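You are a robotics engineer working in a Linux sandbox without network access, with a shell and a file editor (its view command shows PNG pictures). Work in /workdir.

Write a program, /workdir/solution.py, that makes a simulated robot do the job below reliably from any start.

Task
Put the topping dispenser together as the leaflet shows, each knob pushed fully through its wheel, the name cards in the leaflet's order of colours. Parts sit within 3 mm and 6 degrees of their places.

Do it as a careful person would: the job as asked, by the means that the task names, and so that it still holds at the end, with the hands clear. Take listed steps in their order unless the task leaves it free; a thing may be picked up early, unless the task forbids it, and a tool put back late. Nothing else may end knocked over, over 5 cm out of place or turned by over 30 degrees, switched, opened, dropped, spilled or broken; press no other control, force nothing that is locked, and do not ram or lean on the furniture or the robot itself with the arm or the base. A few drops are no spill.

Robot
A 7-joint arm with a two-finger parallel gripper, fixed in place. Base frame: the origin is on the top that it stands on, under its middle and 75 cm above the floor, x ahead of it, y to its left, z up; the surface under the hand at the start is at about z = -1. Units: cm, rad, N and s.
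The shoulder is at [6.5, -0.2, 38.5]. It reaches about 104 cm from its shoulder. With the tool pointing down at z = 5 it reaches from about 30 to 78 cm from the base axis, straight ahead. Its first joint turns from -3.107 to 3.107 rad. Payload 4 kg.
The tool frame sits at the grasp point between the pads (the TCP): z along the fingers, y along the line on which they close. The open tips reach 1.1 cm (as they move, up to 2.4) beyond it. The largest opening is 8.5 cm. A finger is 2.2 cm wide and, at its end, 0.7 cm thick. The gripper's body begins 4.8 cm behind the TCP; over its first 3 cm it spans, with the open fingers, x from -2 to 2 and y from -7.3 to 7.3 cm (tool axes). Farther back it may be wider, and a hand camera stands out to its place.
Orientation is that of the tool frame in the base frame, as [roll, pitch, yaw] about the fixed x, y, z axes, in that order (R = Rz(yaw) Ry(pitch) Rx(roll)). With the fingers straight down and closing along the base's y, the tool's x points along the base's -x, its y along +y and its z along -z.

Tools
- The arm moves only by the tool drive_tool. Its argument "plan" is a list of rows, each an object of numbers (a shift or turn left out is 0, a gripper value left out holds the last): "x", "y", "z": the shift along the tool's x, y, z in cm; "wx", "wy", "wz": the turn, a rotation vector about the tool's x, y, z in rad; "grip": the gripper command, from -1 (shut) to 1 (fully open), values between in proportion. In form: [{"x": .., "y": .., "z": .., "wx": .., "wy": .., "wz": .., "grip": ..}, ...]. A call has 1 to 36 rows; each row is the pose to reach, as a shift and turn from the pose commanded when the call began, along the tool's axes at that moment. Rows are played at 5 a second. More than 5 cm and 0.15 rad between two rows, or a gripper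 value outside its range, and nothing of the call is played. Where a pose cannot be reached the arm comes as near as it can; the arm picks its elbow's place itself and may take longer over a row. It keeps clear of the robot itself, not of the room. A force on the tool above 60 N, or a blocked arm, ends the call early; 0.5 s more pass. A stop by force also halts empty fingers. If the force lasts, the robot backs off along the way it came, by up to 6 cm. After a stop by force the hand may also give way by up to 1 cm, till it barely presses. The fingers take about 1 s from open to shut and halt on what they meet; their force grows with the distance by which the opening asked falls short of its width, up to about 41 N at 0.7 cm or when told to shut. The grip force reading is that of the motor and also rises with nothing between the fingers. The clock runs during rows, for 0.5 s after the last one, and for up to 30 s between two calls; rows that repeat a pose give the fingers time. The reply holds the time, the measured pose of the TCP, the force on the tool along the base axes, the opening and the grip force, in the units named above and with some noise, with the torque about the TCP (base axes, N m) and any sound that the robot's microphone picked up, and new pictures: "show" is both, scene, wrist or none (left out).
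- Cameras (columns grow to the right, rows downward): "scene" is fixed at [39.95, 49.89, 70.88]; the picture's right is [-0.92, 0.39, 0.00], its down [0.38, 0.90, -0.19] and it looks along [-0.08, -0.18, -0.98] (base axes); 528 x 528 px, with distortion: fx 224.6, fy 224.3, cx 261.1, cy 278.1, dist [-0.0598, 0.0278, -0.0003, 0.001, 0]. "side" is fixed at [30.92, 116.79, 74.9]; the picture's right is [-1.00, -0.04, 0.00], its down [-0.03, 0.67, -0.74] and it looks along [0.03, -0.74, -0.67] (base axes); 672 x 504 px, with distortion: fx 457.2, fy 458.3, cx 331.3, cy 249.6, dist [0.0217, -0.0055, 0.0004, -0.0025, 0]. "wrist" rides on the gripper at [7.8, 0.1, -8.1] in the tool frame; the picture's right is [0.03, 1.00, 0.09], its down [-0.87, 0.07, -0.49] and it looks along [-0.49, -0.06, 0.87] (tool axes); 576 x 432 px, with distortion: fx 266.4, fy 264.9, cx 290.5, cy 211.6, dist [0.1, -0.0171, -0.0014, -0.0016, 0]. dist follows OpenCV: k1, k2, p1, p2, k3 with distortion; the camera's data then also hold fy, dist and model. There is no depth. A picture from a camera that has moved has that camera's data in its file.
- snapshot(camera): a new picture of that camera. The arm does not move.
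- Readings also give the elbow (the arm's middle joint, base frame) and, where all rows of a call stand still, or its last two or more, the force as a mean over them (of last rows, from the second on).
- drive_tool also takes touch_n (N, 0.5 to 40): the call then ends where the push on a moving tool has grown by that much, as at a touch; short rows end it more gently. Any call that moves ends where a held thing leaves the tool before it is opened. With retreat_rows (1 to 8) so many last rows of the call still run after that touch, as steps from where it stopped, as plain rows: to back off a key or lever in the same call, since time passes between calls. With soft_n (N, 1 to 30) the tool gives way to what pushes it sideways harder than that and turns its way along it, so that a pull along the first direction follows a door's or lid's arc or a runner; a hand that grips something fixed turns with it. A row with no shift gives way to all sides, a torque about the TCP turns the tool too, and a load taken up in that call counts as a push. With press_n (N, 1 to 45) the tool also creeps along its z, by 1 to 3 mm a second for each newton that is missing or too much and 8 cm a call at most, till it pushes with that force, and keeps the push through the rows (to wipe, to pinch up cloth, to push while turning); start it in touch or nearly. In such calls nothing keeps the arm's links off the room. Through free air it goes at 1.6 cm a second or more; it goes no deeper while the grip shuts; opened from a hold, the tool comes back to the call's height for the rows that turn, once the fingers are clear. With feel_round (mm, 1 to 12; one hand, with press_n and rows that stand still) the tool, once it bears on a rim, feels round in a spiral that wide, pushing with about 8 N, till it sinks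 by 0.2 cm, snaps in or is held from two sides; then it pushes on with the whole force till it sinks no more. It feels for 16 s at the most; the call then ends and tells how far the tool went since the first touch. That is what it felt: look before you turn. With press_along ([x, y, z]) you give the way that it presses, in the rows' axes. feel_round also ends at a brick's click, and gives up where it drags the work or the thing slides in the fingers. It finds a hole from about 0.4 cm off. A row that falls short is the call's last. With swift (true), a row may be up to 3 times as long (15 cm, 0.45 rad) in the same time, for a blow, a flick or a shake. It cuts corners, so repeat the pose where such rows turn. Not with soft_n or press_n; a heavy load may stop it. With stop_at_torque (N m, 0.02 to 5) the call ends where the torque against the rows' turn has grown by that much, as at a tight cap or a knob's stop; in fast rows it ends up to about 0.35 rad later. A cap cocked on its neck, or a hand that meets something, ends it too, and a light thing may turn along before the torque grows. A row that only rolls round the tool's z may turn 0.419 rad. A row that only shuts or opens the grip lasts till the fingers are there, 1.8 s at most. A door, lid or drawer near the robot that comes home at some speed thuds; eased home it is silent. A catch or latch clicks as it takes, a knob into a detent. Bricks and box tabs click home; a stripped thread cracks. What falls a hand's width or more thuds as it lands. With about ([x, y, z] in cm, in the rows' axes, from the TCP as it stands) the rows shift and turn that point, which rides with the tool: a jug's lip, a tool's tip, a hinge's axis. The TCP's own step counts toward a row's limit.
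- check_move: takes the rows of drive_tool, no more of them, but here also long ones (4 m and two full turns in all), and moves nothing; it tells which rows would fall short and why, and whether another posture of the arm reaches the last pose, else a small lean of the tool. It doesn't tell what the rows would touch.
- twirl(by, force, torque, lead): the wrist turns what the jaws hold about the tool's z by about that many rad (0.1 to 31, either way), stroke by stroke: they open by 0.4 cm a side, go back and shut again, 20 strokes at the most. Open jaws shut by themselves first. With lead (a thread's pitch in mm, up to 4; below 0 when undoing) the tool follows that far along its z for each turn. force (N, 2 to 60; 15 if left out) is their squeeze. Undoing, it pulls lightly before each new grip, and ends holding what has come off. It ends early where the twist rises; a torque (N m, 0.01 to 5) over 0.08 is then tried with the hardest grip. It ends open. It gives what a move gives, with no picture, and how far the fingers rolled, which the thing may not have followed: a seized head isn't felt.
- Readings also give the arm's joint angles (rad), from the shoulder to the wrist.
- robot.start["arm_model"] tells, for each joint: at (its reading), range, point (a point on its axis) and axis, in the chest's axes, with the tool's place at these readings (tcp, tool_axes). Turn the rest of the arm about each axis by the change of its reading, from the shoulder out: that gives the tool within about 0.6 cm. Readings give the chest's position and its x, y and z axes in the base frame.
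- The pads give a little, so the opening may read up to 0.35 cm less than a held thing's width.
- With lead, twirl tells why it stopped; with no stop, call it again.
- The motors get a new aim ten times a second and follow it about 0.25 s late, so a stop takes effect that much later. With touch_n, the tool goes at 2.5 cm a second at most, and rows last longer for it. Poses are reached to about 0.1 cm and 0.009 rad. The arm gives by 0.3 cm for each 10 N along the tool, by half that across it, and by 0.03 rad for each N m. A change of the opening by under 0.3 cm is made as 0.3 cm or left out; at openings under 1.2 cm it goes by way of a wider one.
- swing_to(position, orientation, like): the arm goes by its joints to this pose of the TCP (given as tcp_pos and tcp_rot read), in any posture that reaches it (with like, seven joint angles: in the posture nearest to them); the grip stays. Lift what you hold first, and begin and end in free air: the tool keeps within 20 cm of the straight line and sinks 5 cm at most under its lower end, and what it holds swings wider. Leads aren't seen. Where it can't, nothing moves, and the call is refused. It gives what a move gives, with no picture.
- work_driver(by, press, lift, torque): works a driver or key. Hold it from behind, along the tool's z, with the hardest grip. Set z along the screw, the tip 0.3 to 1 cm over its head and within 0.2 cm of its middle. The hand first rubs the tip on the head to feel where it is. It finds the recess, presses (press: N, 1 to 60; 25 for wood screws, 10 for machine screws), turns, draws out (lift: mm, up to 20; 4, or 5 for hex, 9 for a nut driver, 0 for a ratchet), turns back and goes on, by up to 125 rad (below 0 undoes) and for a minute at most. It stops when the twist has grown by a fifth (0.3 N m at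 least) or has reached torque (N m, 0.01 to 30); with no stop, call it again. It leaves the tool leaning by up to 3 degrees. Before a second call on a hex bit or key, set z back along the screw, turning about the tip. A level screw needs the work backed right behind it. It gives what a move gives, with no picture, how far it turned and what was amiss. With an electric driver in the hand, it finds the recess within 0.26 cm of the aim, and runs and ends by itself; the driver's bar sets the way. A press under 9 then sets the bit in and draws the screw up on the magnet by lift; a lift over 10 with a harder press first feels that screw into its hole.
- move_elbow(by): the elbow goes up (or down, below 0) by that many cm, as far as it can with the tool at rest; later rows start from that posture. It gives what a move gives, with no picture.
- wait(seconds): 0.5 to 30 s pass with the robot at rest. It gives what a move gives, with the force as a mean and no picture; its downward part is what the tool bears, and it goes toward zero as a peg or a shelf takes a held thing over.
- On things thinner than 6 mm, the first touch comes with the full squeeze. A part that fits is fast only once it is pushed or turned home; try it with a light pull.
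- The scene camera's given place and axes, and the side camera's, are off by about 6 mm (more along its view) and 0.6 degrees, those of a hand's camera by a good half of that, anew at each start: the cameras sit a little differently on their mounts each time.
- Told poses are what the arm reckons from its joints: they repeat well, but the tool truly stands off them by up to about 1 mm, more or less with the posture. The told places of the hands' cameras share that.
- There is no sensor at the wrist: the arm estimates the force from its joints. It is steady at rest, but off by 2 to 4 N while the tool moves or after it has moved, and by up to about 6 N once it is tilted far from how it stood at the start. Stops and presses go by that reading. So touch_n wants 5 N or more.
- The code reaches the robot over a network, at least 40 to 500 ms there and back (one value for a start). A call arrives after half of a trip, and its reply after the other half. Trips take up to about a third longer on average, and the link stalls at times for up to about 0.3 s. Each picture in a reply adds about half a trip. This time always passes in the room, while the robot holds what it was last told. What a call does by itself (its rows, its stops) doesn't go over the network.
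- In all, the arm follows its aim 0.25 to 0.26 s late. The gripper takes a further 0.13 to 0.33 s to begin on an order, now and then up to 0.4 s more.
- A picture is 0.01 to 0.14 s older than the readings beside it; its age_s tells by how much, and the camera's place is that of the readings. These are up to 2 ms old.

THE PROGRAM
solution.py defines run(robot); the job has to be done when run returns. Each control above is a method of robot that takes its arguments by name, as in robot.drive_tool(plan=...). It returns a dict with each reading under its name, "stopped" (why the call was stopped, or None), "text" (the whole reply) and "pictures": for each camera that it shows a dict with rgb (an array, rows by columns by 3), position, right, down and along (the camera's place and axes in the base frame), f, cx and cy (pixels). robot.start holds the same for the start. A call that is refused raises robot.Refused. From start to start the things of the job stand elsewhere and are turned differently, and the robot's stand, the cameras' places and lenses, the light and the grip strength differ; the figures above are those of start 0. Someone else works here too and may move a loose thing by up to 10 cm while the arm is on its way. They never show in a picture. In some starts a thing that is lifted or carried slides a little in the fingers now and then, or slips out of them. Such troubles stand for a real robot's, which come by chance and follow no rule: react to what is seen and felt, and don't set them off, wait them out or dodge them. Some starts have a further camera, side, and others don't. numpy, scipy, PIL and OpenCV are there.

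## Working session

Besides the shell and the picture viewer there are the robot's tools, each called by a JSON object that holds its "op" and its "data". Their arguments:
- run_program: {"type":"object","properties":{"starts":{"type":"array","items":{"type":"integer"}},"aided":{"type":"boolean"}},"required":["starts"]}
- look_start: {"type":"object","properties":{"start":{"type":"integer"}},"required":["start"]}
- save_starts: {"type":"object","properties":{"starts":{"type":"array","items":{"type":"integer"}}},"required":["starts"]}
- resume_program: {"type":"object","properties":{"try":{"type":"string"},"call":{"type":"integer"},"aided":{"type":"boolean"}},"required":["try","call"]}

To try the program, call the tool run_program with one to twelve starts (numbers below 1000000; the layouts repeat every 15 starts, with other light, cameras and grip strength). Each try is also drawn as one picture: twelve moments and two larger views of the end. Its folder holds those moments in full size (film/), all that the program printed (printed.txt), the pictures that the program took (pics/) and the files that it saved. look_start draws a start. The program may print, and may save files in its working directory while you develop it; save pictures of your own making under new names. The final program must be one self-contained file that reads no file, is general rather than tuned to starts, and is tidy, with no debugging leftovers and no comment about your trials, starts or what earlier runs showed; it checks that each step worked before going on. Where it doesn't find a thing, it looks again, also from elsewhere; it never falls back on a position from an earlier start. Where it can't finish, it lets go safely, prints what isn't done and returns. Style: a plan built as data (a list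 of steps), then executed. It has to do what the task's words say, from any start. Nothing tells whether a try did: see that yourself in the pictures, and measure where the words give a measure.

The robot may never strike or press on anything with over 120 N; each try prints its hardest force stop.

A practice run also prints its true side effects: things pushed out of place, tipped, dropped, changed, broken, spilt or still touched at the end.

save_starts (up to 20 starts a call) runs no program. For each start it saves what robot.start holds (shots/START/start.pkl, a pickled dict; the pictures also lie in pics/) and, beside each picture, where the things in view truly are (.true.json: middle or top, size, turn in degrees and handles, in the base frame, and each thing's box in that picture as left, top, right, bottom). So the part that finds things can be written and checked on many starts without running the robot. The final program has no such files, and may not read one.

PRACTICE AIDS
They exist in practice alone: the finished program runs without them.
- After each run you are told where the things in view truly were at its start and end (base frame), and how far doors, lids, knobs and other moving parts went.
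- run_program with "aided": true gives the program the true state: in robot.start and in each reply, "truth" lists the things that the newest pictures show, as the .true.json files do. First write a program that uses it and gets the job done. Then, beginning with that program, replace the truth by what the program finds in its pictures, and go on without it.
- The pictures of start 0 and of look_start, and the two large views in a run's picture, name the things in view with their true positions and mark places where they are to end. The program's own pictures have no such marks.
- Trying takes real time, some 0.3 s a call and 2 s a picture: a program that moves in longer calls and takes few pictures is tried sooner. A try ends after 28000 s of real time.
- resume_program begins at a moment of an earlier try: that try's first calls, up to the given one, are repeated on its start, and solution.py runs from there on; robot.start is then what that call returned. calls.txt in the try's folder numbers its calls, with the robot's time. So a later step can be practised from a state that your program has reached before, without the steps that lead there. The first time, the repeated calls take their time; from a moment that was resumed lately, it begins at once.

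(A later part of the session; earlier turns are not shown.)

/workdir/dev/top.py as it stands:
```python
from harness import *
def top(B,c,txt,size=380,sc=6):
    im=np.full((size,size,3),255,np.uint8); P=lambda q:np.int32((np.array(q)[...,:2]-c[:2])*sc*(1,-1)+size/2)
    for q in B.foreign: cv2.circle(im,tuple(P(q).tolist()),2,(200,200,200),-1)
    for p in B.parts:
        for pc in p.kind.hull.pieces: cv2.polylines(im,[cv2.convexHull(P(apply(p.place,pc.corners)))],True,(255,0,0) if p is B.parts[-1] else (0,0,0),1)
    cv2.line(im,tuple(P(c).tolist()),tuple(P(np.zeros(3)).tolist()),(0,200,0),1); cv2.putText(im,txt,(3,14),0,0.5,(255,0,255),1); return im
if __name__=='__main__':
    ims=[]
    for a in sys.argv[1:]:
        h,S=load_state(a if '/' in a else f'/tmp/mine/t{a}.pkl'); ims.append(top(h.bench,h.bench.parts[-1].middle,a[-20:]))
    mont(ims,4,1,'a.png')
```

View /workdir/v/a.png

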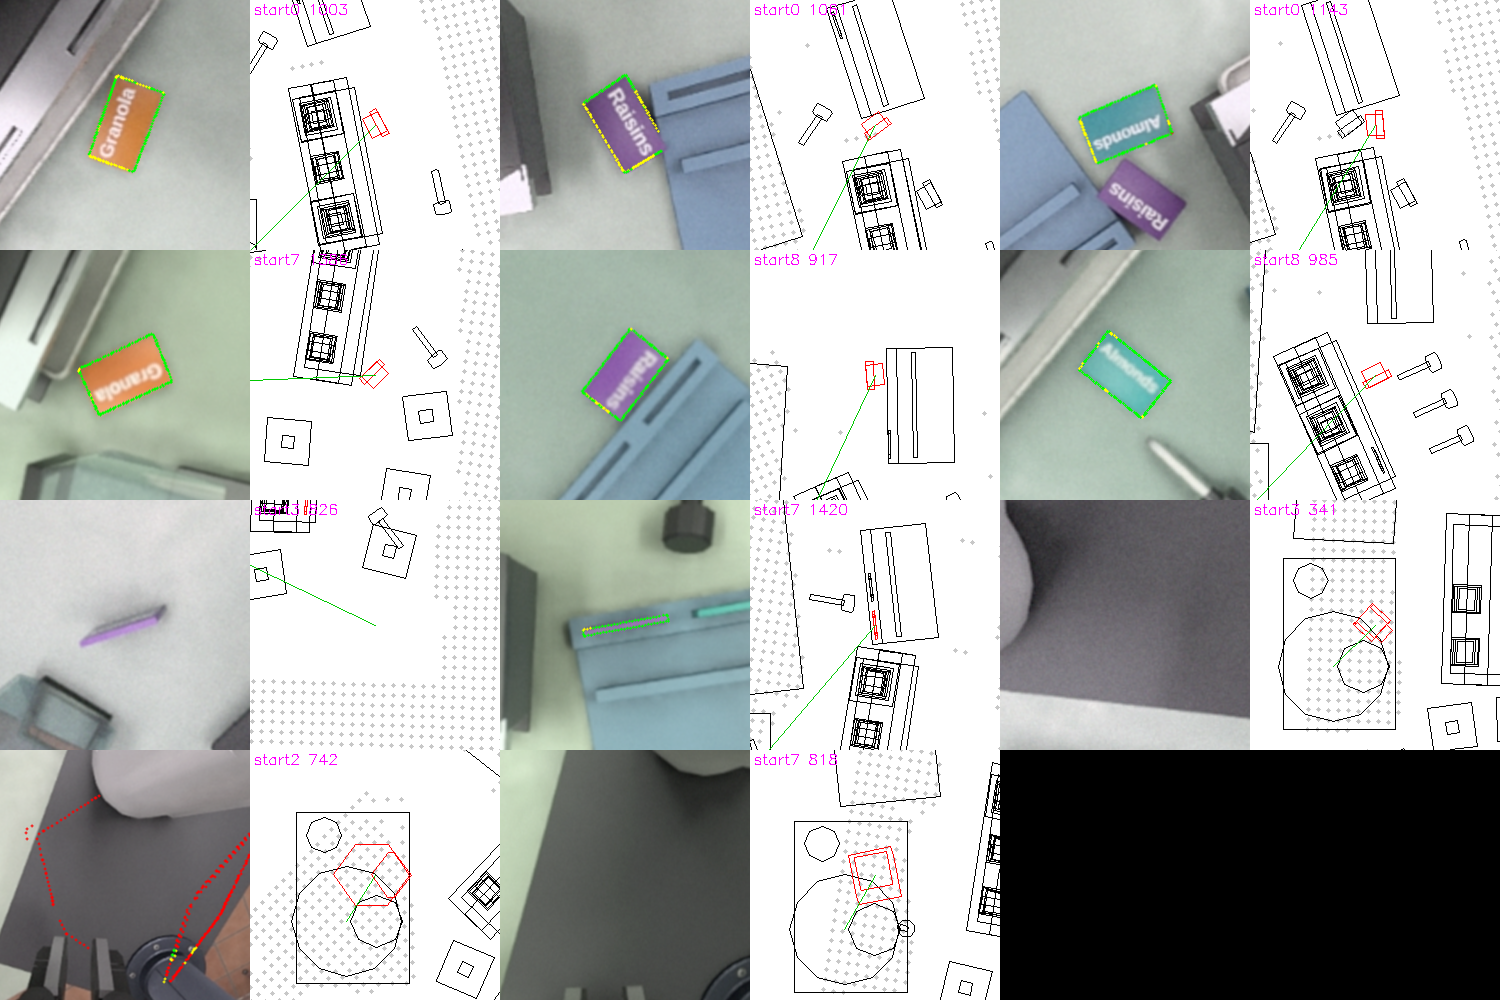

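```bash
cd /workdir/dev; cat cases.py loc.py harness.py; cat drop.py
```

```text
from loc import *
from top import top
def cases(L,cols=6,r=9):
    ims=[]
    for run,n,name in L:
        h,vs=case(run,n); B=h.bench; P=B.loose(KINDS[name]) if isinstance(name,str) else None
        p=P[-1].middle if P else np.array(name)
        if P: B.parts.remove(P[-1]); B.parts.append(P[-1]); print(run,n,name,p.round(1),P[-1].pose[2,:3].round(2),round(B.table,2))
        v=B.best_views(vs,p,3,1)[0]; c=v.project(p); sc=125/(v.focal[0]*r/np.linalg.norm(p-v.pose[:3,3]))
        ims+=[cv2.getRectSubPix(overlay(v,P[-1:] if P else [],B.parts,sc=sc,crop=False),(250,250),tuple(np.float32(c*sc).tolist())),top(B,p,f'{run[4:]} {n}',250,5)]
    mont(ims,cols,1,'a.png')
from harness import *
def case(run,n,k=4):
    h,S=load_state(f'/workdir/runs/{run}/mine/again{n}.pkl'); d,R=records(run); vs=[]; w=8.5
    for m,(name,kw,o) in R.items():
        w=o.get('gripper_width',w)
        if name=='snapshot' and m>n and len(vs)<k:
            p=picture(d,R,m); vs.append(View(p,h.camera,[Body(finger_shape(round(w,1)),told_pose(p)@inverse(h.mount))])); vs[-1].n=m
    return h,vs
def tile(v,p,B,txt,size=200):
    c=v.project(p.middle); r=max(v.focal[0]*(p.shape.radius+1.5)/np.linalg.norm(p.middle-v.pose[:3,3]),25); sc=size/2/r
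    im=overlay(v,[p],B.parts,sc=sc,crop=False); im=cv2.getRectSubPix(im,(size,size),tuple(np.float32(np.clip(c,0,v.size)*sc).tolist()))
    cv2.putText(im,txt,(2,12),0,0.4,(255,0,255),1); return im
def evid(s,k,pt,size=200):
    v=list(s.charts)[k]; m=s.charts[v][1][:,s.main].reshape(2*s.HALF[1]+1,-1); l=apply(inverse(v.pose),pt); c=l[:2]/l[2]/s.CELL+s.HALF
    a=cv2.resize(cv2.getRectSubPix(np.uint8(127+127*m),(50,50),tuple(c.tolist())),(size,size)); 
    local=np.insert(np.dstack(np.meshgrid(*(l[i]/l[2]+s.CELL*np.linspace(-25,25,size) for i in (0,1)))),2,1,axis=2)
    return np.hstack([sample(v.rgb,v.pixels(local)),np.dstack([a]*3)])
from lib import *
import lib,traceback,time
R=None
def ORDER(k): return BAYS[::-1] if k in (HOPPER,LID) else BAYS
def fmt(d): return ' '.join(f'{x:.2f}' for x in d[:3])+' / '+' '.join(f'{x/DEG:.1f}' for x in d[3:])
def name(t): return getattr(getattr(t,'kind',None),'name',type(t).__name__)
def save_state(h,tag,**extra):
    B=h.bench
    pickle.dump(dict(parts=[(p.kind.name,p.pose,p.bay,p.on is not None) for p in B.parts],table=B.table,spots=B.spots,foreign=B.foreign,cam=h.camera.pose,mount=h.mount,grip=h.arm.grip,
        reply={k:v for k,v in h.arm.reply.items() if k!='pictures'},held=h.held and (h.held.kind.name,h.held.pose),**extra),open(f'mine/{tag}.pkl','wb'))
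def load_state(f,robot=None):
    S=pickle.load(open(f,'rb')); B=Bench(); B.parts=[Part(KINDS[n],p) for n,p,_,_ in S['parts']]; B.table=S['table']; B.spots=S.get('spots',[]); B.foreign=S.get('foreign',B.foreign)
    B.stand=(B.of(STAND)+[None])[0]
    for p,(_,_,bay,on) in zip(B.parts,S['parts']): p.bay=bay; p.on=B.stand if on else None
    h=Hand.__new__(Hand); h.bench=B; h.camera=Camera(); h.camera.pose=S['cam']; h.mount=S['mount']; h.held=S['held'] and Part(KINDS[S['held'][0]],S['held'][1])
    h.arm=Arm.__new__(Arm); h.arm.robot=robot; h.arm.grip=S['grip']; h.arm.holding=False; h.arm.note(dict(S['reply'],stopped=None))
    h.arm.holding=bool(h.held)
    return h,S
def instrument(r):
    def wrap(cls,m,after):
        f=getattr(cls,m)
        def g(self,*a,**k):
            post=after(self,*a)
            try: out=f(self,*a,**k)
            except Trouble as t:
                if not getattr(t,'said',0):
                    r.say('TROUBLE in',m,str(t)); t.said=1
                if m=='advance': print(f'[{r.n}] {a[0]}: {t}')
                raise
            if callable(post): post(out)
            return out
        setattr(cls,m,g)
    def keep():
        if os.path.exists(f'mine/{r.n:03d}.png'): save_state(r.hand,f'{r.n:03d}')
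    def held(s,v,*a):
        p=s.hand.held.pose
        return lambda o:(r.say('  held',o and round(o,2),fmt(difference(inverse(s.hand.held.pose),inverse(p)))),keep())
    def stand(s,v):
        a=s.bench.stand.pose
        return lambda o:(r.say('  stand',round(o,2),fmt(difference(a,s.bench.stand.pose))),keep())
    def host(s,v,step):
        h=s.bench.host(step.kind,step.bay); b=h.pose
        if h is not s.bench.stand: return lambda o:(r.say('  host',round(o,2),fmt(difference(b,h.pose))),keep())
    def settle(s,part,views,*a):
        p=part.pose
        if part not in s.parts: return lambda o:setattr(part,'merit',o)
        return lambda o:(r.say('  settle',part.kind.name,round(o,2),fmt(difference(p,part.pose))),keep())
    wrap(Fitter,'see_held',held); wrap(Fitter,'see_host',host); wrap(Fitter,'see_stand',stand); wrap(Bench,'settle',settle)
    wrap(Fitter,'measure',lambda s,step,p,*a:lambda o:(r.say('  measure',step,round(o,2),fmt(s.bench.off_seat(p))),keep()))
    wrap(Fitter,'grip',lambda s,p,g:r.say(' take',p.kind.name,p.place[:3,3].round(1),'tilt',round(tilt(p.place@g.pose)/DEG),'w',g.width))
    def ins(s,step,twin,*a):
        tool=s.tool_for(step,twin); r.say(' insert tilt',round(tilt(tool)/DEG),tool[:3,3].round(2)); seat=s.bench.seat(step.kind,step.bay); n=r.n
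        return lambda o:r.say(' inserted',step,'probes',(r.n-n+2)//4,((s.arm.pose[:3,3]-tool[:3,3])@seat[:3,:3]).round(2))
    wrap(Fitter,'insert',ins); wrap(Fitter,'lay_down',lambda s,p:r.say(' lay_down',p[:3,3].round(1)))
    def drive(s,step,twin):
        r.drive=(s.bench.seat(KNOB,step.bay),twin@inverse(s.hand.held.pose),[]); r.say(' drive tilt',round(tilt(s.arm.pose)/DEG))
        return lambda o:r.say(' driven',*r.drive[2])
    def stroke(s,step):
        seat,grasp,L=r.drive; arm=s.arm; d=[difference(seat,p@inverse(grasp)) for p in (arm.pose,arm.aim)]; f=np.array(arm.reply['force'])@seat[:3,:3]
        def post(o):
            L.append(f'{o[0]:.{1+(o[0]<0.7)}f}/{o[1]:.0f}/{o[2]:.0f}'); r.say(f'    push arm {d[0][1]:.2f} short {o[0]:.2f} lean {o[1]:.1f} kink {o[2]:.1f} dip {-d[1][3]/DEG:.1f} F {-f[1]:.0f} give {d[1][1]-d[0][1]:.2f}'); keep()
        return post
    wrap(Fitter,'drive_home',drive); wrap(Fitter,'see_knob_and_chute',stroke)
    wrap(Fitter,'see_wheel',lambda s,*a:lambda o:s.hand.held and r.say(f'  wheel {o[0]:.2f} {o[1]/DEG:.0f}'))
    wrap(Bench,'search',lambda s,k,*a:lambda o:(len(a)<3 or a[2]) and r.say(' search',k.name,[(p.middle.round(0).tolist(),np.round(getattr(p,'merit',0),2).tolist()) for p in o],f'cpu {time.process_time():.0f}'))
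    wrap(Bench,'leads',lambda s,k,v,*a:lambda o:(r.say(' leads',k.name,len(v),[(round(float(m),2),p.middle.round(1).tolist()) for m,p in o[:3]],f'cpu {time.process_time():.0f}'),keep()))
    wrap(Survey,'accept',lambda s,p:lambda o:(r.say(' accept',p.kind.name,p.middle.round(1),'up',p.pose[2,:3].round(2)),keep()))
    for c,m in ((Hand,'go'),(Hand,'look_at'),(Fitter,'advance'),(Fitter,'put_aside')): wrap(c,m,lambda *a:None)
    wrap(Survey,'look_again',lambda s,p:(r.say(' look_again',p.round(1)),save_state(s.hand,f'again{r.n}',n=r.n,colours=r.colours)))
    wrap(Survey,'read_colours',lambda s:lambda o:(setattr(r,'colours',o),r.say(o)))
    def step(s,st):
        k=r.k=r.__dict__.get('k',-1)+1; r.say('STEP',k,st,time.strftime('%H:%M:%S')); save_state(s.hand,f'step{k}',colours=r.colours,n=r.n)
    wrap(Job,'carry_out',step); wrap(Job,'finish',lambda s:(r.say('FINISH'),save_state(s.hand,'step99',colours=r.colours,n=r.n)))
    wrap(Hand,'look',lambda s:lambda o:(setattr(r,'hand',s),keep()))
def job_from(h):
    j=Job.__new__(Job); j.bench,j.hand,j.survey,j.fitter=h.bench,h,Survey(h),Fitter(h); return j
def scene_at(run,n):
    """the view of call n, with the state after its fits"""
    d,R=records(run); h,S=load_state(f'{d}/mine/{n:03d}.pkl'); p=picture(d,R,n)
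    v=View(p,h.camera,[Body(finger_shape(round(h.arm.opening,1)),told_pose(p)@inverse(h.mount))]); v.n=n
    if h.held: h.held.on=v.riders[0]
    return h,v
def show(run,ns,cols=3,sc=0.9,out='a.png',zoom=1,raw=False):
    ims=[]
    for n in ns:
        r=run
        if isinstance(n,tuple): r,n=n
        h,v=scene_at(r,n); P=h.bench.parts+[h.held]*bool(h.held)
        im=overlay(v,[] if raw else [p for p in P if p.kind not in (ROBOT,LEAFLET)],P,sc=zoom,crop=False)
        if zoom>1:
            c=np.int32(v.project(apply(v.riders[0].pose,(0,0,4)))*zoom); x,y=np.clip(c-(288,216),0,np.array(im.shape[1::-1])-(576,432)); im=np.ascontiguousarray(im[y:y+432,x:x+576])
        cv2.putText(im,f'{r} {n}',(5,20),0,0.6,(255,0,255),2); ims.append(im)
    mont(ims,cols,sc,out)
def crops(run,ns,box,sc=2,cols=3,out='a.png',gamma=0.8):
    d,R=records(run); ims=[]
    for n in ns:
        im=np.ascontiguousarray(picture(d,R,n)['rgb'][box[1]:box[3],box[0]:box[2]]); im=cv2.resize(im,None,fx=sc,fy=sc,interpolation=cv2.INTER_CUBIC); im=(255*(im/255.)**gamma).astype(np.uint8); cv2.putText(im,f'{n}',(5,20),0,0.6,(255,0,255),2); ims.append(im)
    mont(ims,cols,1,out)
def wire(v,pieces,pose=np.eye(4),im=None,col=(255,0,255),gamma=0.6):
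    if im is None: im=np.ascontiguousarray((255*(v.rgb/255.)**gamma).astype(np.uint8))
    for pc in pieces:
        for a,b in pc.edges():
            q=v.project(apply(pose,np.linspace(a,b,40))); ok=v.shows(q,-50)
            for i in range(39):
                if ok[i] and ok[i+1]: cv2.line(im,tuple(np.int32(q[i]+.5)),tuple(np.int32(q[i+1]+.5)),col,1)
    return im

import random
P={CATCHER:0.4,CHUTE:0.5,WHEEL:0.3,KNOB:0.5,HOPPER:0.7,LID:0.8,**{c:0.6 for c in CARDS.values()}}
ST=dict(armed=False,seen=set(),rng=None,done=set())
def _patch():
    go,carry,advance=Hand.go,Job.carry_out,Fitter.advance
    def go2(s,goal,before=None):
        if not (s.held and ST['armed']): return go(s,goal,before)
        ST['armed']=False; rng=ST['rng']; arm=s.arm; up,across=s.route(goal); u=rng.random(); grip=arm.grip; tail=[]
        if u>0.5 and across:
            arm.follow([up]); k=rng.randrange(len(across)); arm.follow(across[:k+1],3.5); tail=across[k+1:k+3]
        elif u>0.2: arm.follow([nudged(arm.pose,rng.random()*difference(arm.pose,up))])
        r.say('DROP',s.held.kind.name,s.arm.pose[:3,3].round(1),'fall',round(s.lowest(arm.pose)-s.bench.table,1))
        arm.holding=False; arm.grip=float(min(1,2*(arm.opening+0.5)/FULL_OPENING-1)); arm.follow(tail,2,rest=4); arm.grip=grip; arm.holding=True; arm.follow([],rest=5)
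        r.say('  still held'); return go(s,goal,before)
    def carry2(s,step):
        ST['rng']=ST['rng'] or random.Random(SEED+int(abs(s.bench.stand.pose[0,3])*1000))
        if step in ST['seen']: return None
        ST['armed']=step.bay is not None and ST['rng'].random()<P[step.kind]; ST['seen'].add(step)
        why=carry(s,replace(step,needs=tuple(k for k in step.needs if k not in (KNOB,WHEEL))))
        for k in P: k.count-=s.bench.missing(k)
        return why
    def advance2(s,step):
        if step.kind is not KNOB: return advance(s,step)
        try: return advance(s,step)
        except StopIteration:
            part=s.hand.held; s.origins={}; s.arm.follow([s.tool_for(step,ST['twin'],STANDOFF)]); s.put_aside(); part.kind=copy.copy(KNOB); KNOB.count-=1; return True
    def work(s,step,twin): ST['twin']=twin; raise StopIteration
    Hand.go,Job.carry_out,Fitter.advance,Fitter.work_in=go2,carry2,advance2,work
_patch(); SEED=2
```

```bash
cd /workdir; cat src/d_view.py
```

```text
# ----------------------------------------------------------------------------------------------
# Pictures, and finding shapes in them
# ----------------------------------------------------------------------------------------------

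class Camera:
    """A camera's error of mounting: its true pose is its told pose times pose."""

    def __init__(self):
        self.pose = np.eye(4)


class Body:
    """A shape at a pose, which is given in the frame of what it rides on, else in the base frame."""

    def __init__(self, shape, pose, on=None):
        self.shape, self.pose, self.on = shape, pose, on

    @property
    def place(self):
        return self.pose if self.on is None else self.on.place @ self.pose

    def ride(self, carrier):
        """Stays where it is, but from now on moves with a carrier, or with none."""
        self.pose, self.on = self.place if carrier is None else inverse(carrier.place) @ self.place, carrier


def told_pose(picture):
    return frame(picture["position"], orthonormal(np.array([picture["right"], picture["down"], picture["along"]]).T))


class View:
    def __init__(self, picture, camera, riders=()):
        self.told, self.camera, self.riders = told_pose(picture), camera, list(riders)
        self.focal = np.array([picture["f"], picture.get("fy", picture["f"])])
        self.centre = np.array([picture["cx"], picture["cy"]])
        self.dist = np.array(picture.get("dist", np.zeros(5)), float)
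        self.rgb = np.ascontiguousarray(picture["rgb"], np.uint8)
        self.size = np.array(self.rgb.shape[1::-1])

    @property
    def pose(self):
        return self.told @ self.camera.pose

    def levelled(self):
        """The picture, scaled so that the commonest bright greenish colour becomes the table's."""
        colours = cv2.blur(self.rgb, (5, 5))[::6, ::6].reshape(-1, 3) + 1.0
        logs = np.log(colours)
        features = np.c_[logs[:, 1] / 0.2, (logs[:, 1] - logs[:, 0]) / 0.03, (logs[:, 1] - logs[:, 2]) / 0.03]
        greenness = logs @ (-1, 2, -1)
        weights = (np.clip(greenness - np.percentile(greenness, 90) + 0.2, 0.01, 0.2) * colours[:, 1]) ** 2
        nearness = np.exp(-0.5 * cdist(features[::13], features, "sqeuclidean")) * weights
        likeliest = nearness[nearness.sum(1).argmax()]
        return cv2.GaussianBlur(self.rgb * np.float32(TABLE * likeliest.sum() / (likeliest @ colours)), (0, 0), 0.8)

    @property
    def table_mask(self):
        """Where the picture is even and has the table's tint."""
        colours, window = cv2.blur(self.levelled, (3, 3)), np.ones((7, 7), np.uint8)
        spread = cv2.morphologyEx(np.log(colours[..., 1] + 0.05), cv2.MORPH_GRADIENT, window)
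        return np.uint8((np.linalg.norm(tint(colours) - tint(TABLE), axis=2) < 0.06) & (spread < 0.12)
                        & (colours[..., 1] > 0.35))

    def pixels(self, local):
        """Where points given in the camera's frame show; far outside if they don't."""
        depth = np.maximum(local[..., 2], 1e-3)
        x, y = local[..., 0] / depth, local[..., 1] / depth
        r2 = x * x + y * y
        k1, k2, p1, p2, k3 = self.dist
        gain = 1 + r2 * (k1 + r2 * (k2 + r2 * k3))
        bent = np.stack([x * gain + 2 * p1 * x * y + p2 * (r2 + 2 * x * x),
                         y * gain + p1 * (r2 + 2 * y * y) + 2 * p2 * x * y], -1)
        return np.where((r2 < 2.6)[..., None], bent * self.focal + self.centre, -1000.0)

    def project(self, points):
        return self.pixels(apply(inverse(self.pose), points))

    def shows(self, pixels, margin=3):
        return ((pixels >= margin) & (pixels < self.size - 1 - margin)).all(-1)

    def trace(self, rays, bodies):
        """The range, expected colour and finish of what lies along rays (base frame)."""
        eye = self.pose[:3, 3]
        ranges, veils, colours = np.full(len(rays), 1e3), np.full(len(rays), 1e3), np.tile(TABLE, (len(rays), 1))
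        finishes = np.full(len(rays), NOTHING)
        for body in bodies:
            pose, shape = body.place, body.shape
            towards = apply(pose, shape.middle) - eye
            near = np.flatnonzero(towards @ towards - np.maximum(rays @ towards, 0) ** 2 < shape.radius ** 2)
            if len(near):
                reach, piece, plane, veil = shape.cast(apply(inverse(pose), eye), rays[near] @ pose[:3, :3])
                first = reach < ranges[near]
                light = 0.55 + 0.45 * np.clip(plane[first, :3] @ pose[2, :3], 0, 1)
                light[plane[first] @ (*shape.middle, 1) > 1] *= shape.gloom
                hit, piece = near[first], piece[first]
                ranges[hit], finishes[hit] = reach[first], shape.finishes[piece]
                colours[hit] = shape.colours[piece] * light[:, None]
                veils[near] = np.minimum(veils[near], veil)
        tinted = veils < ranges
        colours[tinted] = 0.4 * colours[tinted] + 0.6 * TINT
        return ranges, colours, np.where(tinted & (finishes == NOTHING), CLEAR, finishes)

    def astride(self, local, offsets, bodies):
        """Traces rays that pass either side of points in the camera's frame, by some offsets in pixels."""
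        across = np.c_[offsets, np.zeros(len(local))] * local[:, 2:] / self.focal[0]
        rays = unit(np.vstack([local + across, local - across])) @ self.pose[:3, :3].T
        return [np.stack(np.split(part, 2)) for part in self.trace(rays, bodies)]

    def share_seen(self, points, bodies=()):
        """The share of some points that are in the picture and not hidden."""
        sight = points - self.pose[:3, 3]
        ranges = self.trace(unit(sight), [*bodies, *self.riders])[0]
        return np.mean(self.shows(self.project(points)) & (ranges > np.linalg.norm(sight, axis=1) - 1))

    def expect(self, points, bodies):
        """The colour and finish that should show in line with a grid of points."""
        _, colours, finishes = self.trace(unit(points.reshape(-1, 3) - self.pose[:3, 3]), bodies)
        return colours.reshape(points.shape).astype(np.float32), finishes.reshape(points.shape[:-1])


def sample(image, pixels):
    pixels = pixels.astype(np.float32)
    return cv2.remap(image, pixels[..., 0], pixels[..., 1], cv2.INTER_LINEAR, borderMode=cv2.BORDER_REPLICATE)


def hue(colours):
    return colours - colours.mean(-1, keepdims=True)


def tint(colours):
    """The part of a colour that shade doesn't change."""
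    return hue(np.log(colours + 0.05))


def vivid(colours):
    """Colours with their hue stressed, since shade changes it less than brightness."""
    return colours + 1.5 * hue(colours)


def matches(view, body, yaws, slide, others, ground):
    """Turns a body about the vertical and slides it by up to slide cm; returns the best (score, pose) pairs.

    ground: the bodies on which it lies, if not on the table.
    """
    cell = max(0.28, body.shape.radius / 24)
    rim, room = round(1.0 / cell), math.ceil(slide / cell)
    ticks = np.arange(-room - rim - int(body.shape.radius / cell), room + rim + int(body.shape.radius / cell) + 1) * cell
    middle = apply(body.place, body.shape.middle)
    points = middle + np.stack([*np.meshgrid(ticks, ticks), np.zeros((len(ticks),) * 2)], -1)
    pixels = view.project(points)
    known, finishes = view.expect(points, list(others) + view.riders)
    seen = vivid(sample(view.levelled, pixels) - known)
    seen[(finishes == VAGUE) | ~view.shows(pixels)] = 0
    seen += np.random.default_rng(0).normal(0, 0.03, seen.shape).astype(np.float32)
    best, best_yaw = np.zeros((2 * room + 1,) * 2, np.float32), np.zeros((2 * room + 1,) * 2)
    inner = points[room:-room, room:-room]
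    background = view.expect(inner, ground)[0]
    for yaw in yaws:
        trial = Body(body.shape, frame(middle) @ turn(Z, yaw) @ moved(body.place, -middle))
        colours = view.expect(inner, [trial, *ground])[0] - background
        if not colours.any():
            continue
        mask = cv2.dilate(np.uint8(colours.any(2)), np.ones((2 * rim + 1,) * 2, np.uint8))
        left, top, width, height = cv2.boundingRect(mask)
        cut = np.s_[top:top + height, left:left + width]
        score = cv2.matchTemplate(seen[top:top + height + 2 * room, left:left + width + 2 * room],
                                  vivid(cv2.GaussianBlur(colours, (0, 0), 0.7))[cut], cv2.TM_CCOEFF_NORMED,
                                  mask=mask[cut])
        best_yaw[score > best] = yaw
        best = np.fmax(best, score)
    peaks = np.argwhere((best == cv2.dilate(best, np.ones((9, 9), np.uint8))) & (best > 0.3))
    return [(float(best[row, column]), frame(middle + ((column - room) * cell, (row - room) * cell, 0))
             @ turn(Z, best_yaw[row, column]) @ moved(body.place, -middle)) for row, column in peaks]


def contrast(colours, others):
    """How far colours are apart, with shade counting for little."""
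    ratios = np.log((colours + 0.05) / (others + 0.05))
    shade = ratios.mean(-1)
    return np.hypot(np.linalg.norm(hue(ratios), axis=-1), 0.6 * (shade - shade.clip(-0.6, 0.2)))


def faded(colours):
    """Colours as they come out in a levelled picture."""
    return (colours - 0.25 * hue(colours)) * (0.96, 1.03, 0.99)


class Sighting:
    """Where some views show the colours of a shape, and no known thing accounts for them."""

    CELL, HALF = 0.006, np.array([175, 135])  # a grid of rays, through the plane at a depth of 1

    def __init__(self, shape, views, others):
        self.shape = Shape([piece for piece in shape.pieces if piece.finish != CLEAR])
        self.random = np.random.default_rng(0)
        self.points, self.normals, colours = self.shape.surface(150)
        self.colours, paints = np.unique(colours, axis=0, return_inverse=True)
        self.paints, self.main = paints.ravel(), np.bincount(paints.ravel()).argmax()
        self.charts = {view: self.chart(view, others) for view in views}

    def chart(self, view, others):
        """For each ray how far it is free, and how much more its colour is each of the shape's than the expected."""
        local = np.insert(np.dstack(np.meshgrid(*(self.CELL * np.arange(-n, n + 1) for n in self.HALF))), 2, 1, axis=2)
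        rays, pixels = unit(local.reshape(-1, 3)) @ view.pose[:3, :3].T, view.pixels(local)
        ranges, expected, finishes = view.trace(rays, others + view.riders)
        seen = sample(view.levelled, pixels).reshape(-1, 3)
        ranges[~view.shows(pixels).ravel() | (rays[:, 2] > -0.5)] = 0
        faces = (expected.sum(1) * (finishes != NOTHING) * (ranges > 0)).round(2)
        for face in np.unique(faces[faces > 0]):
            expected[faces == face] = np.median(seen[faces == face], 0)
        new, unlike = 1.25 * contrast(seen, expected)[:, None], contrast(seen[:, None], faded(self.colours))
        merits = np.clip(2.5 * (new - unlike) / (new + unlike + 0.08), -1, 1)
        if len(self.shape.pieces) == 1:  # it has no gaps, whatever is printed on it
            merits = ndimage.grey_closing(merits.reshape(*local.shape[:2], 1), (9, 9, 1)).reshape(-1, 1)
        return ranges, merits

    def merits(self, view, points, paints):
        """How much some points look like some of the colours in a view, from -1 to 1; 0 where they are hidden."""
        (ranges, merits), local = self.charts[view], apply(inverse(view.pose), points)
        cells = np.rint(local[..., :2] / np.maximum(local[..., 2:], 1e-3) / self.CELL).clip(-self.HALF, self.HALF)
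        rays = ((cells + self.HALF) @ (1, 2 * self.HALF[0] + 1)).astype(int)
        return merits[rays, paints] * (np.linalg.norm(local, axis=-1) < ranges[rays] + 0.3)

    def spots(self, low, high):
        """The points in a box round which the views agree on the main colour, the clearest first."""
        def vote(points):
            merits = np.array([self.merits(view, points, self.main) for view in self.charts])
            return np.minimum(merits, 2 * merits).sum(0).clip(0) / (merits != 0).sum(0).clip(2.8)

        grid = np.stack(np.meshgrid(*(np.arange(a, b, 0.6, np.float32) for a, b in zip(low, high))), -1)
        votes = np.float32([vote(slab) for slab in grid])
        blobs = np.subtract(*(ndimage.gaussian_filter(votes, blur, mode="constant") for blur in (1.7, 5)))
        peaks = (blobs == ndimage.maximum_filter(blobs, 7)) & (blobs > 0.02)
        return grid[peaks][np.argsort(-blobs[peaks])]

    def cover(self, views, axes, places):
        """How much of its own colours the shape covers in some views, less other colours, at one pose or many."""
        points, normals = (vectors @ axes.swapaxes(-1, -2) for vectors in (self.points, self.normals))
        return sum((self.merits(view, points + places[..., None, :], self.paints)
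                    * np.abs(normals @ unit(places - view.pose[:3, 3])[..., None])[..., 0]).mean(-1) / len(views)
                   for view in views)

    def poses(self, views, spot, floor):
        """The poses of the shape at a spot and above a floor, in any attitude, that cover most."""
        middle = self.points[self.paints == self.main].mean(0)
        axes, places = Rotation.random(800, self.random).as_matrix()[:, None], np.tile(spot, (800, 1, 1))
        for keep, scale in ((30, 0.6), (16, 0.5), (10, 0.3), (6, 0.2), (6, 0.1), (4, 0)):
            depths = (axes[..., 2, :] @ (middle - self.shape.corners).T).max(-1)
            places[..., 2] = np.maximum(places[..., 2], floor + depths)
            scores = self.cover(views, axes, places - axes @ middle)
            families = np.argsort(-scores.max(1))[:keep]
            axes, places = (values[families, scores[families].argmax(1), None] for values in (axes, places))
            steps = scale * DRAWS[:80] @ orthonormal(self.random.normal(size=(6, 6)))
            axes, places = Rotation.from_rotvec(0.4 * steps[:, 3:]).as_matrix() @ axes, places + steps[:, :3]
        return [frame(place, attitude) @ frame(-middle) for attitude, place in zip(axes[:, 0], places[:, 0])]


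class Outline:
    """The edge points of a body that a view should show, with the colour step expected at each."""

    def __init__(self, view, body, others, most=400):
        self.view, self.body = view, body
        self.points, self.tangents = body.shape.points, body.shape.tangents
        local, pixels, normals = self.locate()
        inside = np.flatnonzero(view.shows(pixels))
        if body not in view.riders:
            inside = inside[(view.astride(local[inside], 6 * normals[inside], view.riders)[2] == NOTHING).all(0)]
        local, scene = local[inside], [body] + [other for other in [*others, *view.riders] if other is not body]
        ranges, colours, finishes = view.astride(local, 0.6 * normals[inside], scene)
        step = colours[0] - colours[1]
        size, shiny = np.linalg.norm(vivid(step), axis=1), (finishes == SHINY).any(0)
        behind, vague = ranges - 0.988 * np.linalg.norm(local, axis=1), finishes == VAGUE
        faint = (size > 0.1) & (size < 0.3) & (finishes == NOTHING).any(0) & ~shiny  # counts along broad faces only
        beside = view.astride(local[faint], 0.6 * view.focal[0] * normals[inside][faint] / local[faint, 2:], scene)[1]
        faint[faint] = (beside == colours[:, faint]).all((0, 2))
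        shiny |= faint
        keep = np.flatnonzero((behind > np.where(vague, 3, -0.05)).all(0) & (size > np.where(shiny, 0.1, 0.2)))
        if len(keep) > most:
            keep = keep[np.linspace(0, len(keep) - 1, most).astype(int)]
        self.points, self.tangents, self.found = (rows[inside[keep]] for rows in (self.points, self.tangents, pixels))
        # Either side of an edge may be the brighter one on metal, on glass and between strong colours.
        self.step, self.tint_step = unit(step)[keep], (tint(colours[0]) - tint(colours[1]))[keep]
        self.coloured = np.linalg.norm(self.tint_step, axis=1) > 0.28
        glassy = (finishes.min(0, initial=VAGUE) == NOTHING) & (finishes.max(0, initial=NOTHING) == CLEAR)
        self.either_way = (shiny & (size < 0.7) | glassy | vague.any(0))[keep] | self.coloured

    def locate(self):
        to_camera = inverse(self.view.pose) @ self.body.place
        local = apply(to_camera, self.points)
        pixels = self.view.pixels(local)
        along = unit(self.view.pixels(local + 0.01 * self.tangents @ to_camera[:3, :3].T) - pixels)
        return local, pixels, along[:, ::-1] * (1, -1)

    def profiles(self, reach):
        """The colours across each point, every half pixel, and how well they step as expected."""
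        _, pixels, normals = self.locate()
        spots = pixels[:, None] + np.arange(-reach - 3, reach + 3.01, 0.5)[:, None] * normals[:, None]
        colours = sum(sample(self.view.rgb, spots + slide * normals[:, None, ::-1] * (1, -1)).astype(np.float32)
                      for slide in (-1, 0, 1)) / 3
        slope, tinting = (cv2.filter2D(values, -1, np.array([[-1, -3, -3, 0, 3, 3, 1]]) / 12.0)[:, 5:-5]
                          for values in (colours, tint(colours / 255)))
        slope = np.where(self.either_way[:, None], np.linalg.norm(slope, axis=2) - 1.5,
                         np.einsum("nkc,nc->nk", slope, self.step))
        share = np.einsum("nkc,nc->nk", tinting, self.tint_step) / ((self.tint_step ** 2).sum(1, keepdims=True) + 1e-9)
        slope[self.coloured] *= np.clip(share[self.coloured] / 0.1, 0, 1)
        before, here, after = slope[:, :-2], slope[:, 1:-1], slope[:, 2:]
        return colours, np.where((here > before) & (here >= after) & (here > 3), here, 0)

    def search(self, reach):
        """Finds for each point the likeliest step within reach (pixels); sets found and strength."""
        _, pixels, normals = self.locate()
        colours, steps = self.profiles(reach)
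        rows, offsets = np.arange(len(pixels)), np.arange(-reach, reach + 0.01, 0.5)
        best = (np.sqrt(steps) * np.exp(-0.5 * (offsets / (0.7 * reach)) ** 2)).argmax(1)
        self.strength = np.minimum(steps[rows, best] / 12, 1)
        # A lens blurs light itself, so the middle of a step is taken from the squares of the values.
        rises = np.diff(colours[rows[:, None], best[:, None] + np.arange(13)] ** 2, axis=1)
        rises = np.maximum(np.einsum("nkc,nc->nk", rises, unit(rises[:, 3:-3].sum(1))), 1e-6)
        ticks, middle = np.arange(-2.75, 3, 0.5), np.zeros(len(rows))
        for _ in range(4):
            weights = rises * np.exp(-0.5 * ((ticks - middle[:, None]) / 1.2) ** 2)
            middle = weights @ ticks / weights.sum(1)
        self.found = pixels + np.where(self.strength > 0, offsets[best] + middle, 0)[:, None] * normals

    def residuals(self):
        """Misses in pixels, and their derivatives by the body's pose and by the camera's."""
        local, pixels, normals = self.locate()
        flat = local[:, :2] / local[:, 2:]
        gain = self.view.focal[0] / local[:, 2:] * (1 + 2 * self.view.dist[0] * (flat ** 2).sum(1, keepdims=True))
        by_local = gain * np.c_[normals, -(normals * flat).sum(1)]
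        by_point = by_local @ (inverse(self.view.pose) @ self.body.place)[:3, :3]
        return (((self.found - pixels) * normals).sum(1), np.c_[by_point, np.cross(self.points, by_point)],
                -np.c_[by_local, np.cross(local, by_local)])

    def agreement(self):
        """How many points lie on an edge of the picture."""
        self.search(2)
        return float((np.minimum(2 * self.strength, 1) * (np.abs(self.residuals()[0]) < 1.2)).sum())


class Belief:
    """Where a body or camera is thought to be, and by how much it may be off, along and about some frame's axes."""

    def __init__(self, thing, cm, degrees, about=None):
        self.thing, self.pose = thing, thing.pose
        spread = np.r_[np.broadcast_to(cm, 3), np.broadcast_to(degrees, 3) * DEG]
        self.root = (np.eye(6) if about is None else adjoint(inverse(about) @ thing.pose)) / spread[:, None]


DRAWS = np.vstack([np.zeros(6), np.random.default_rng(0).normal(size=(1500, 6))])


def seek(views, belief, others, reach=14):
    """Moves a body to the best of many poses drawn from a belief. Returns the share of edge points that it suits."""
    body, rates, merits = belief.thing, [np.zeros((0, 6))], [np.zeros((0, 4 * reach + 1))]
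    for outline in (Outline(view, body, others, 300 // len(views)) for view in views):
        if len(outline.points):
            rates.append(outline.residuals()[1])
            merits.append(np.sqrt(np.minimum(outline.profiles(reach)[1] / 12, 1)))
    spread, best = np.linalg.inv(belief.root), np.zeros(6)
    rates, merits = np.float32(2 * np.vstack(rates) @ spread), np.pad(np.vstack(merits), ((0, 0), (6, 6)))
    for scale, count, slack in ((1.0, 1500, 5), (0.3, 500, 3), (0.1, 200, 3)):
        table = np.float32(np.max([np.roll(merits, k, 1) * (1 - (k / (slack + 1)) ** 2) for k in range(-slack, slack + 1)], 0))
        draws = best + scale * DRAWS[:count]
        columns = np.clip(rates @ np.float32(draws.T) + (2 * reach + 6.5), 0, table.shape[1] - 1).astype(np.int32)
        shares = np.take_along_axis(table, columns, 1).sum(0) / (len(table) + 10)
        best = draws[(shares - 0.004 * (draws ** 2).sum(1)).argmax()]
    body.pose = nudged(body.pose, spread @ best)
    return shares.max()


def fit(sightings, beliefs, others=(), reaches=(3, 2.5, 2)):
    """Moves the things of the beliefs till the bodies' edges meet those in the views.

    sightings: pairs of a view and a body. Returns the share of edge points that agree.
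    """
    slots = {id(belief.thing): slice(6 * k, 6 * k + 6) for k, belief in enumerate(beliefs)}
    outlines = []
    for stage, reach in enumerate(reaches):
        if stage in (0, len(reaches) - 2):
            outlines = [Outline(view, body, others) for view, body in sightings]
            outlines = [outline for outline in outlines if len(outline.points)]
        for outline in outlines:
            outline.search(reach)
        for _ in range(2):
            normal, pull = np.zeros((6 * len(beliefs),) * 2), np.zeros(6 * len(beliefs))
            for belief in beliefs:
                slot, information = slots[id(belief.thing)], belief.root.T @ belief.root
                normal[slot, slot] += information
                pull[slot] += information @ difference(belief.thing.pose, belief.pose)
            for outline in outlines:
                miss, by_body, by_camera = outline.residuals()
                jacobian = np.zeros((len(miss), len(pull)))
                by_carrier = by_body @ adjoint(inverse(outline.body.pose))
                for thing, part in ((outline.body, by_body), (outline.body.on, by_carrier),
                                    (outline.view.camera, by_camera)):
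                    if id(thing) in slots:
                        jacobian[:, slots[id(thing)]] = part
                weight = 0.3 * outline.strength / (1 + (miss / (0.35 * reach)) ** 2)
                normal += jacobian.T @ (jacobian * weight[:, None])
                pull += jacobian.T @ (miss * weight)
            step = np.linalg.solve(normal, pull)
            for belief in beliefs:
                belief.thing.pose = nudged(belief.thing.pose, step[slots[id(belief.thing)]])
    return sum(outline.agreement() for outline in outlines) / (sum(len(outline.points) for outline in outlines) + 10)


def refit(views, belief, others, reach=14):
    """Seeks a body and fits it. Returns the share of edge points that agree."""
    seek(views, belief, others, reach)
    return fit([(view, belief.thing) for view in views], [belief], others)


def ranked(outcomes):
    """Entries that begin with a score, the best first."""
    return sorted(outcomes, key=lambda outcome: -outcome[0])
```

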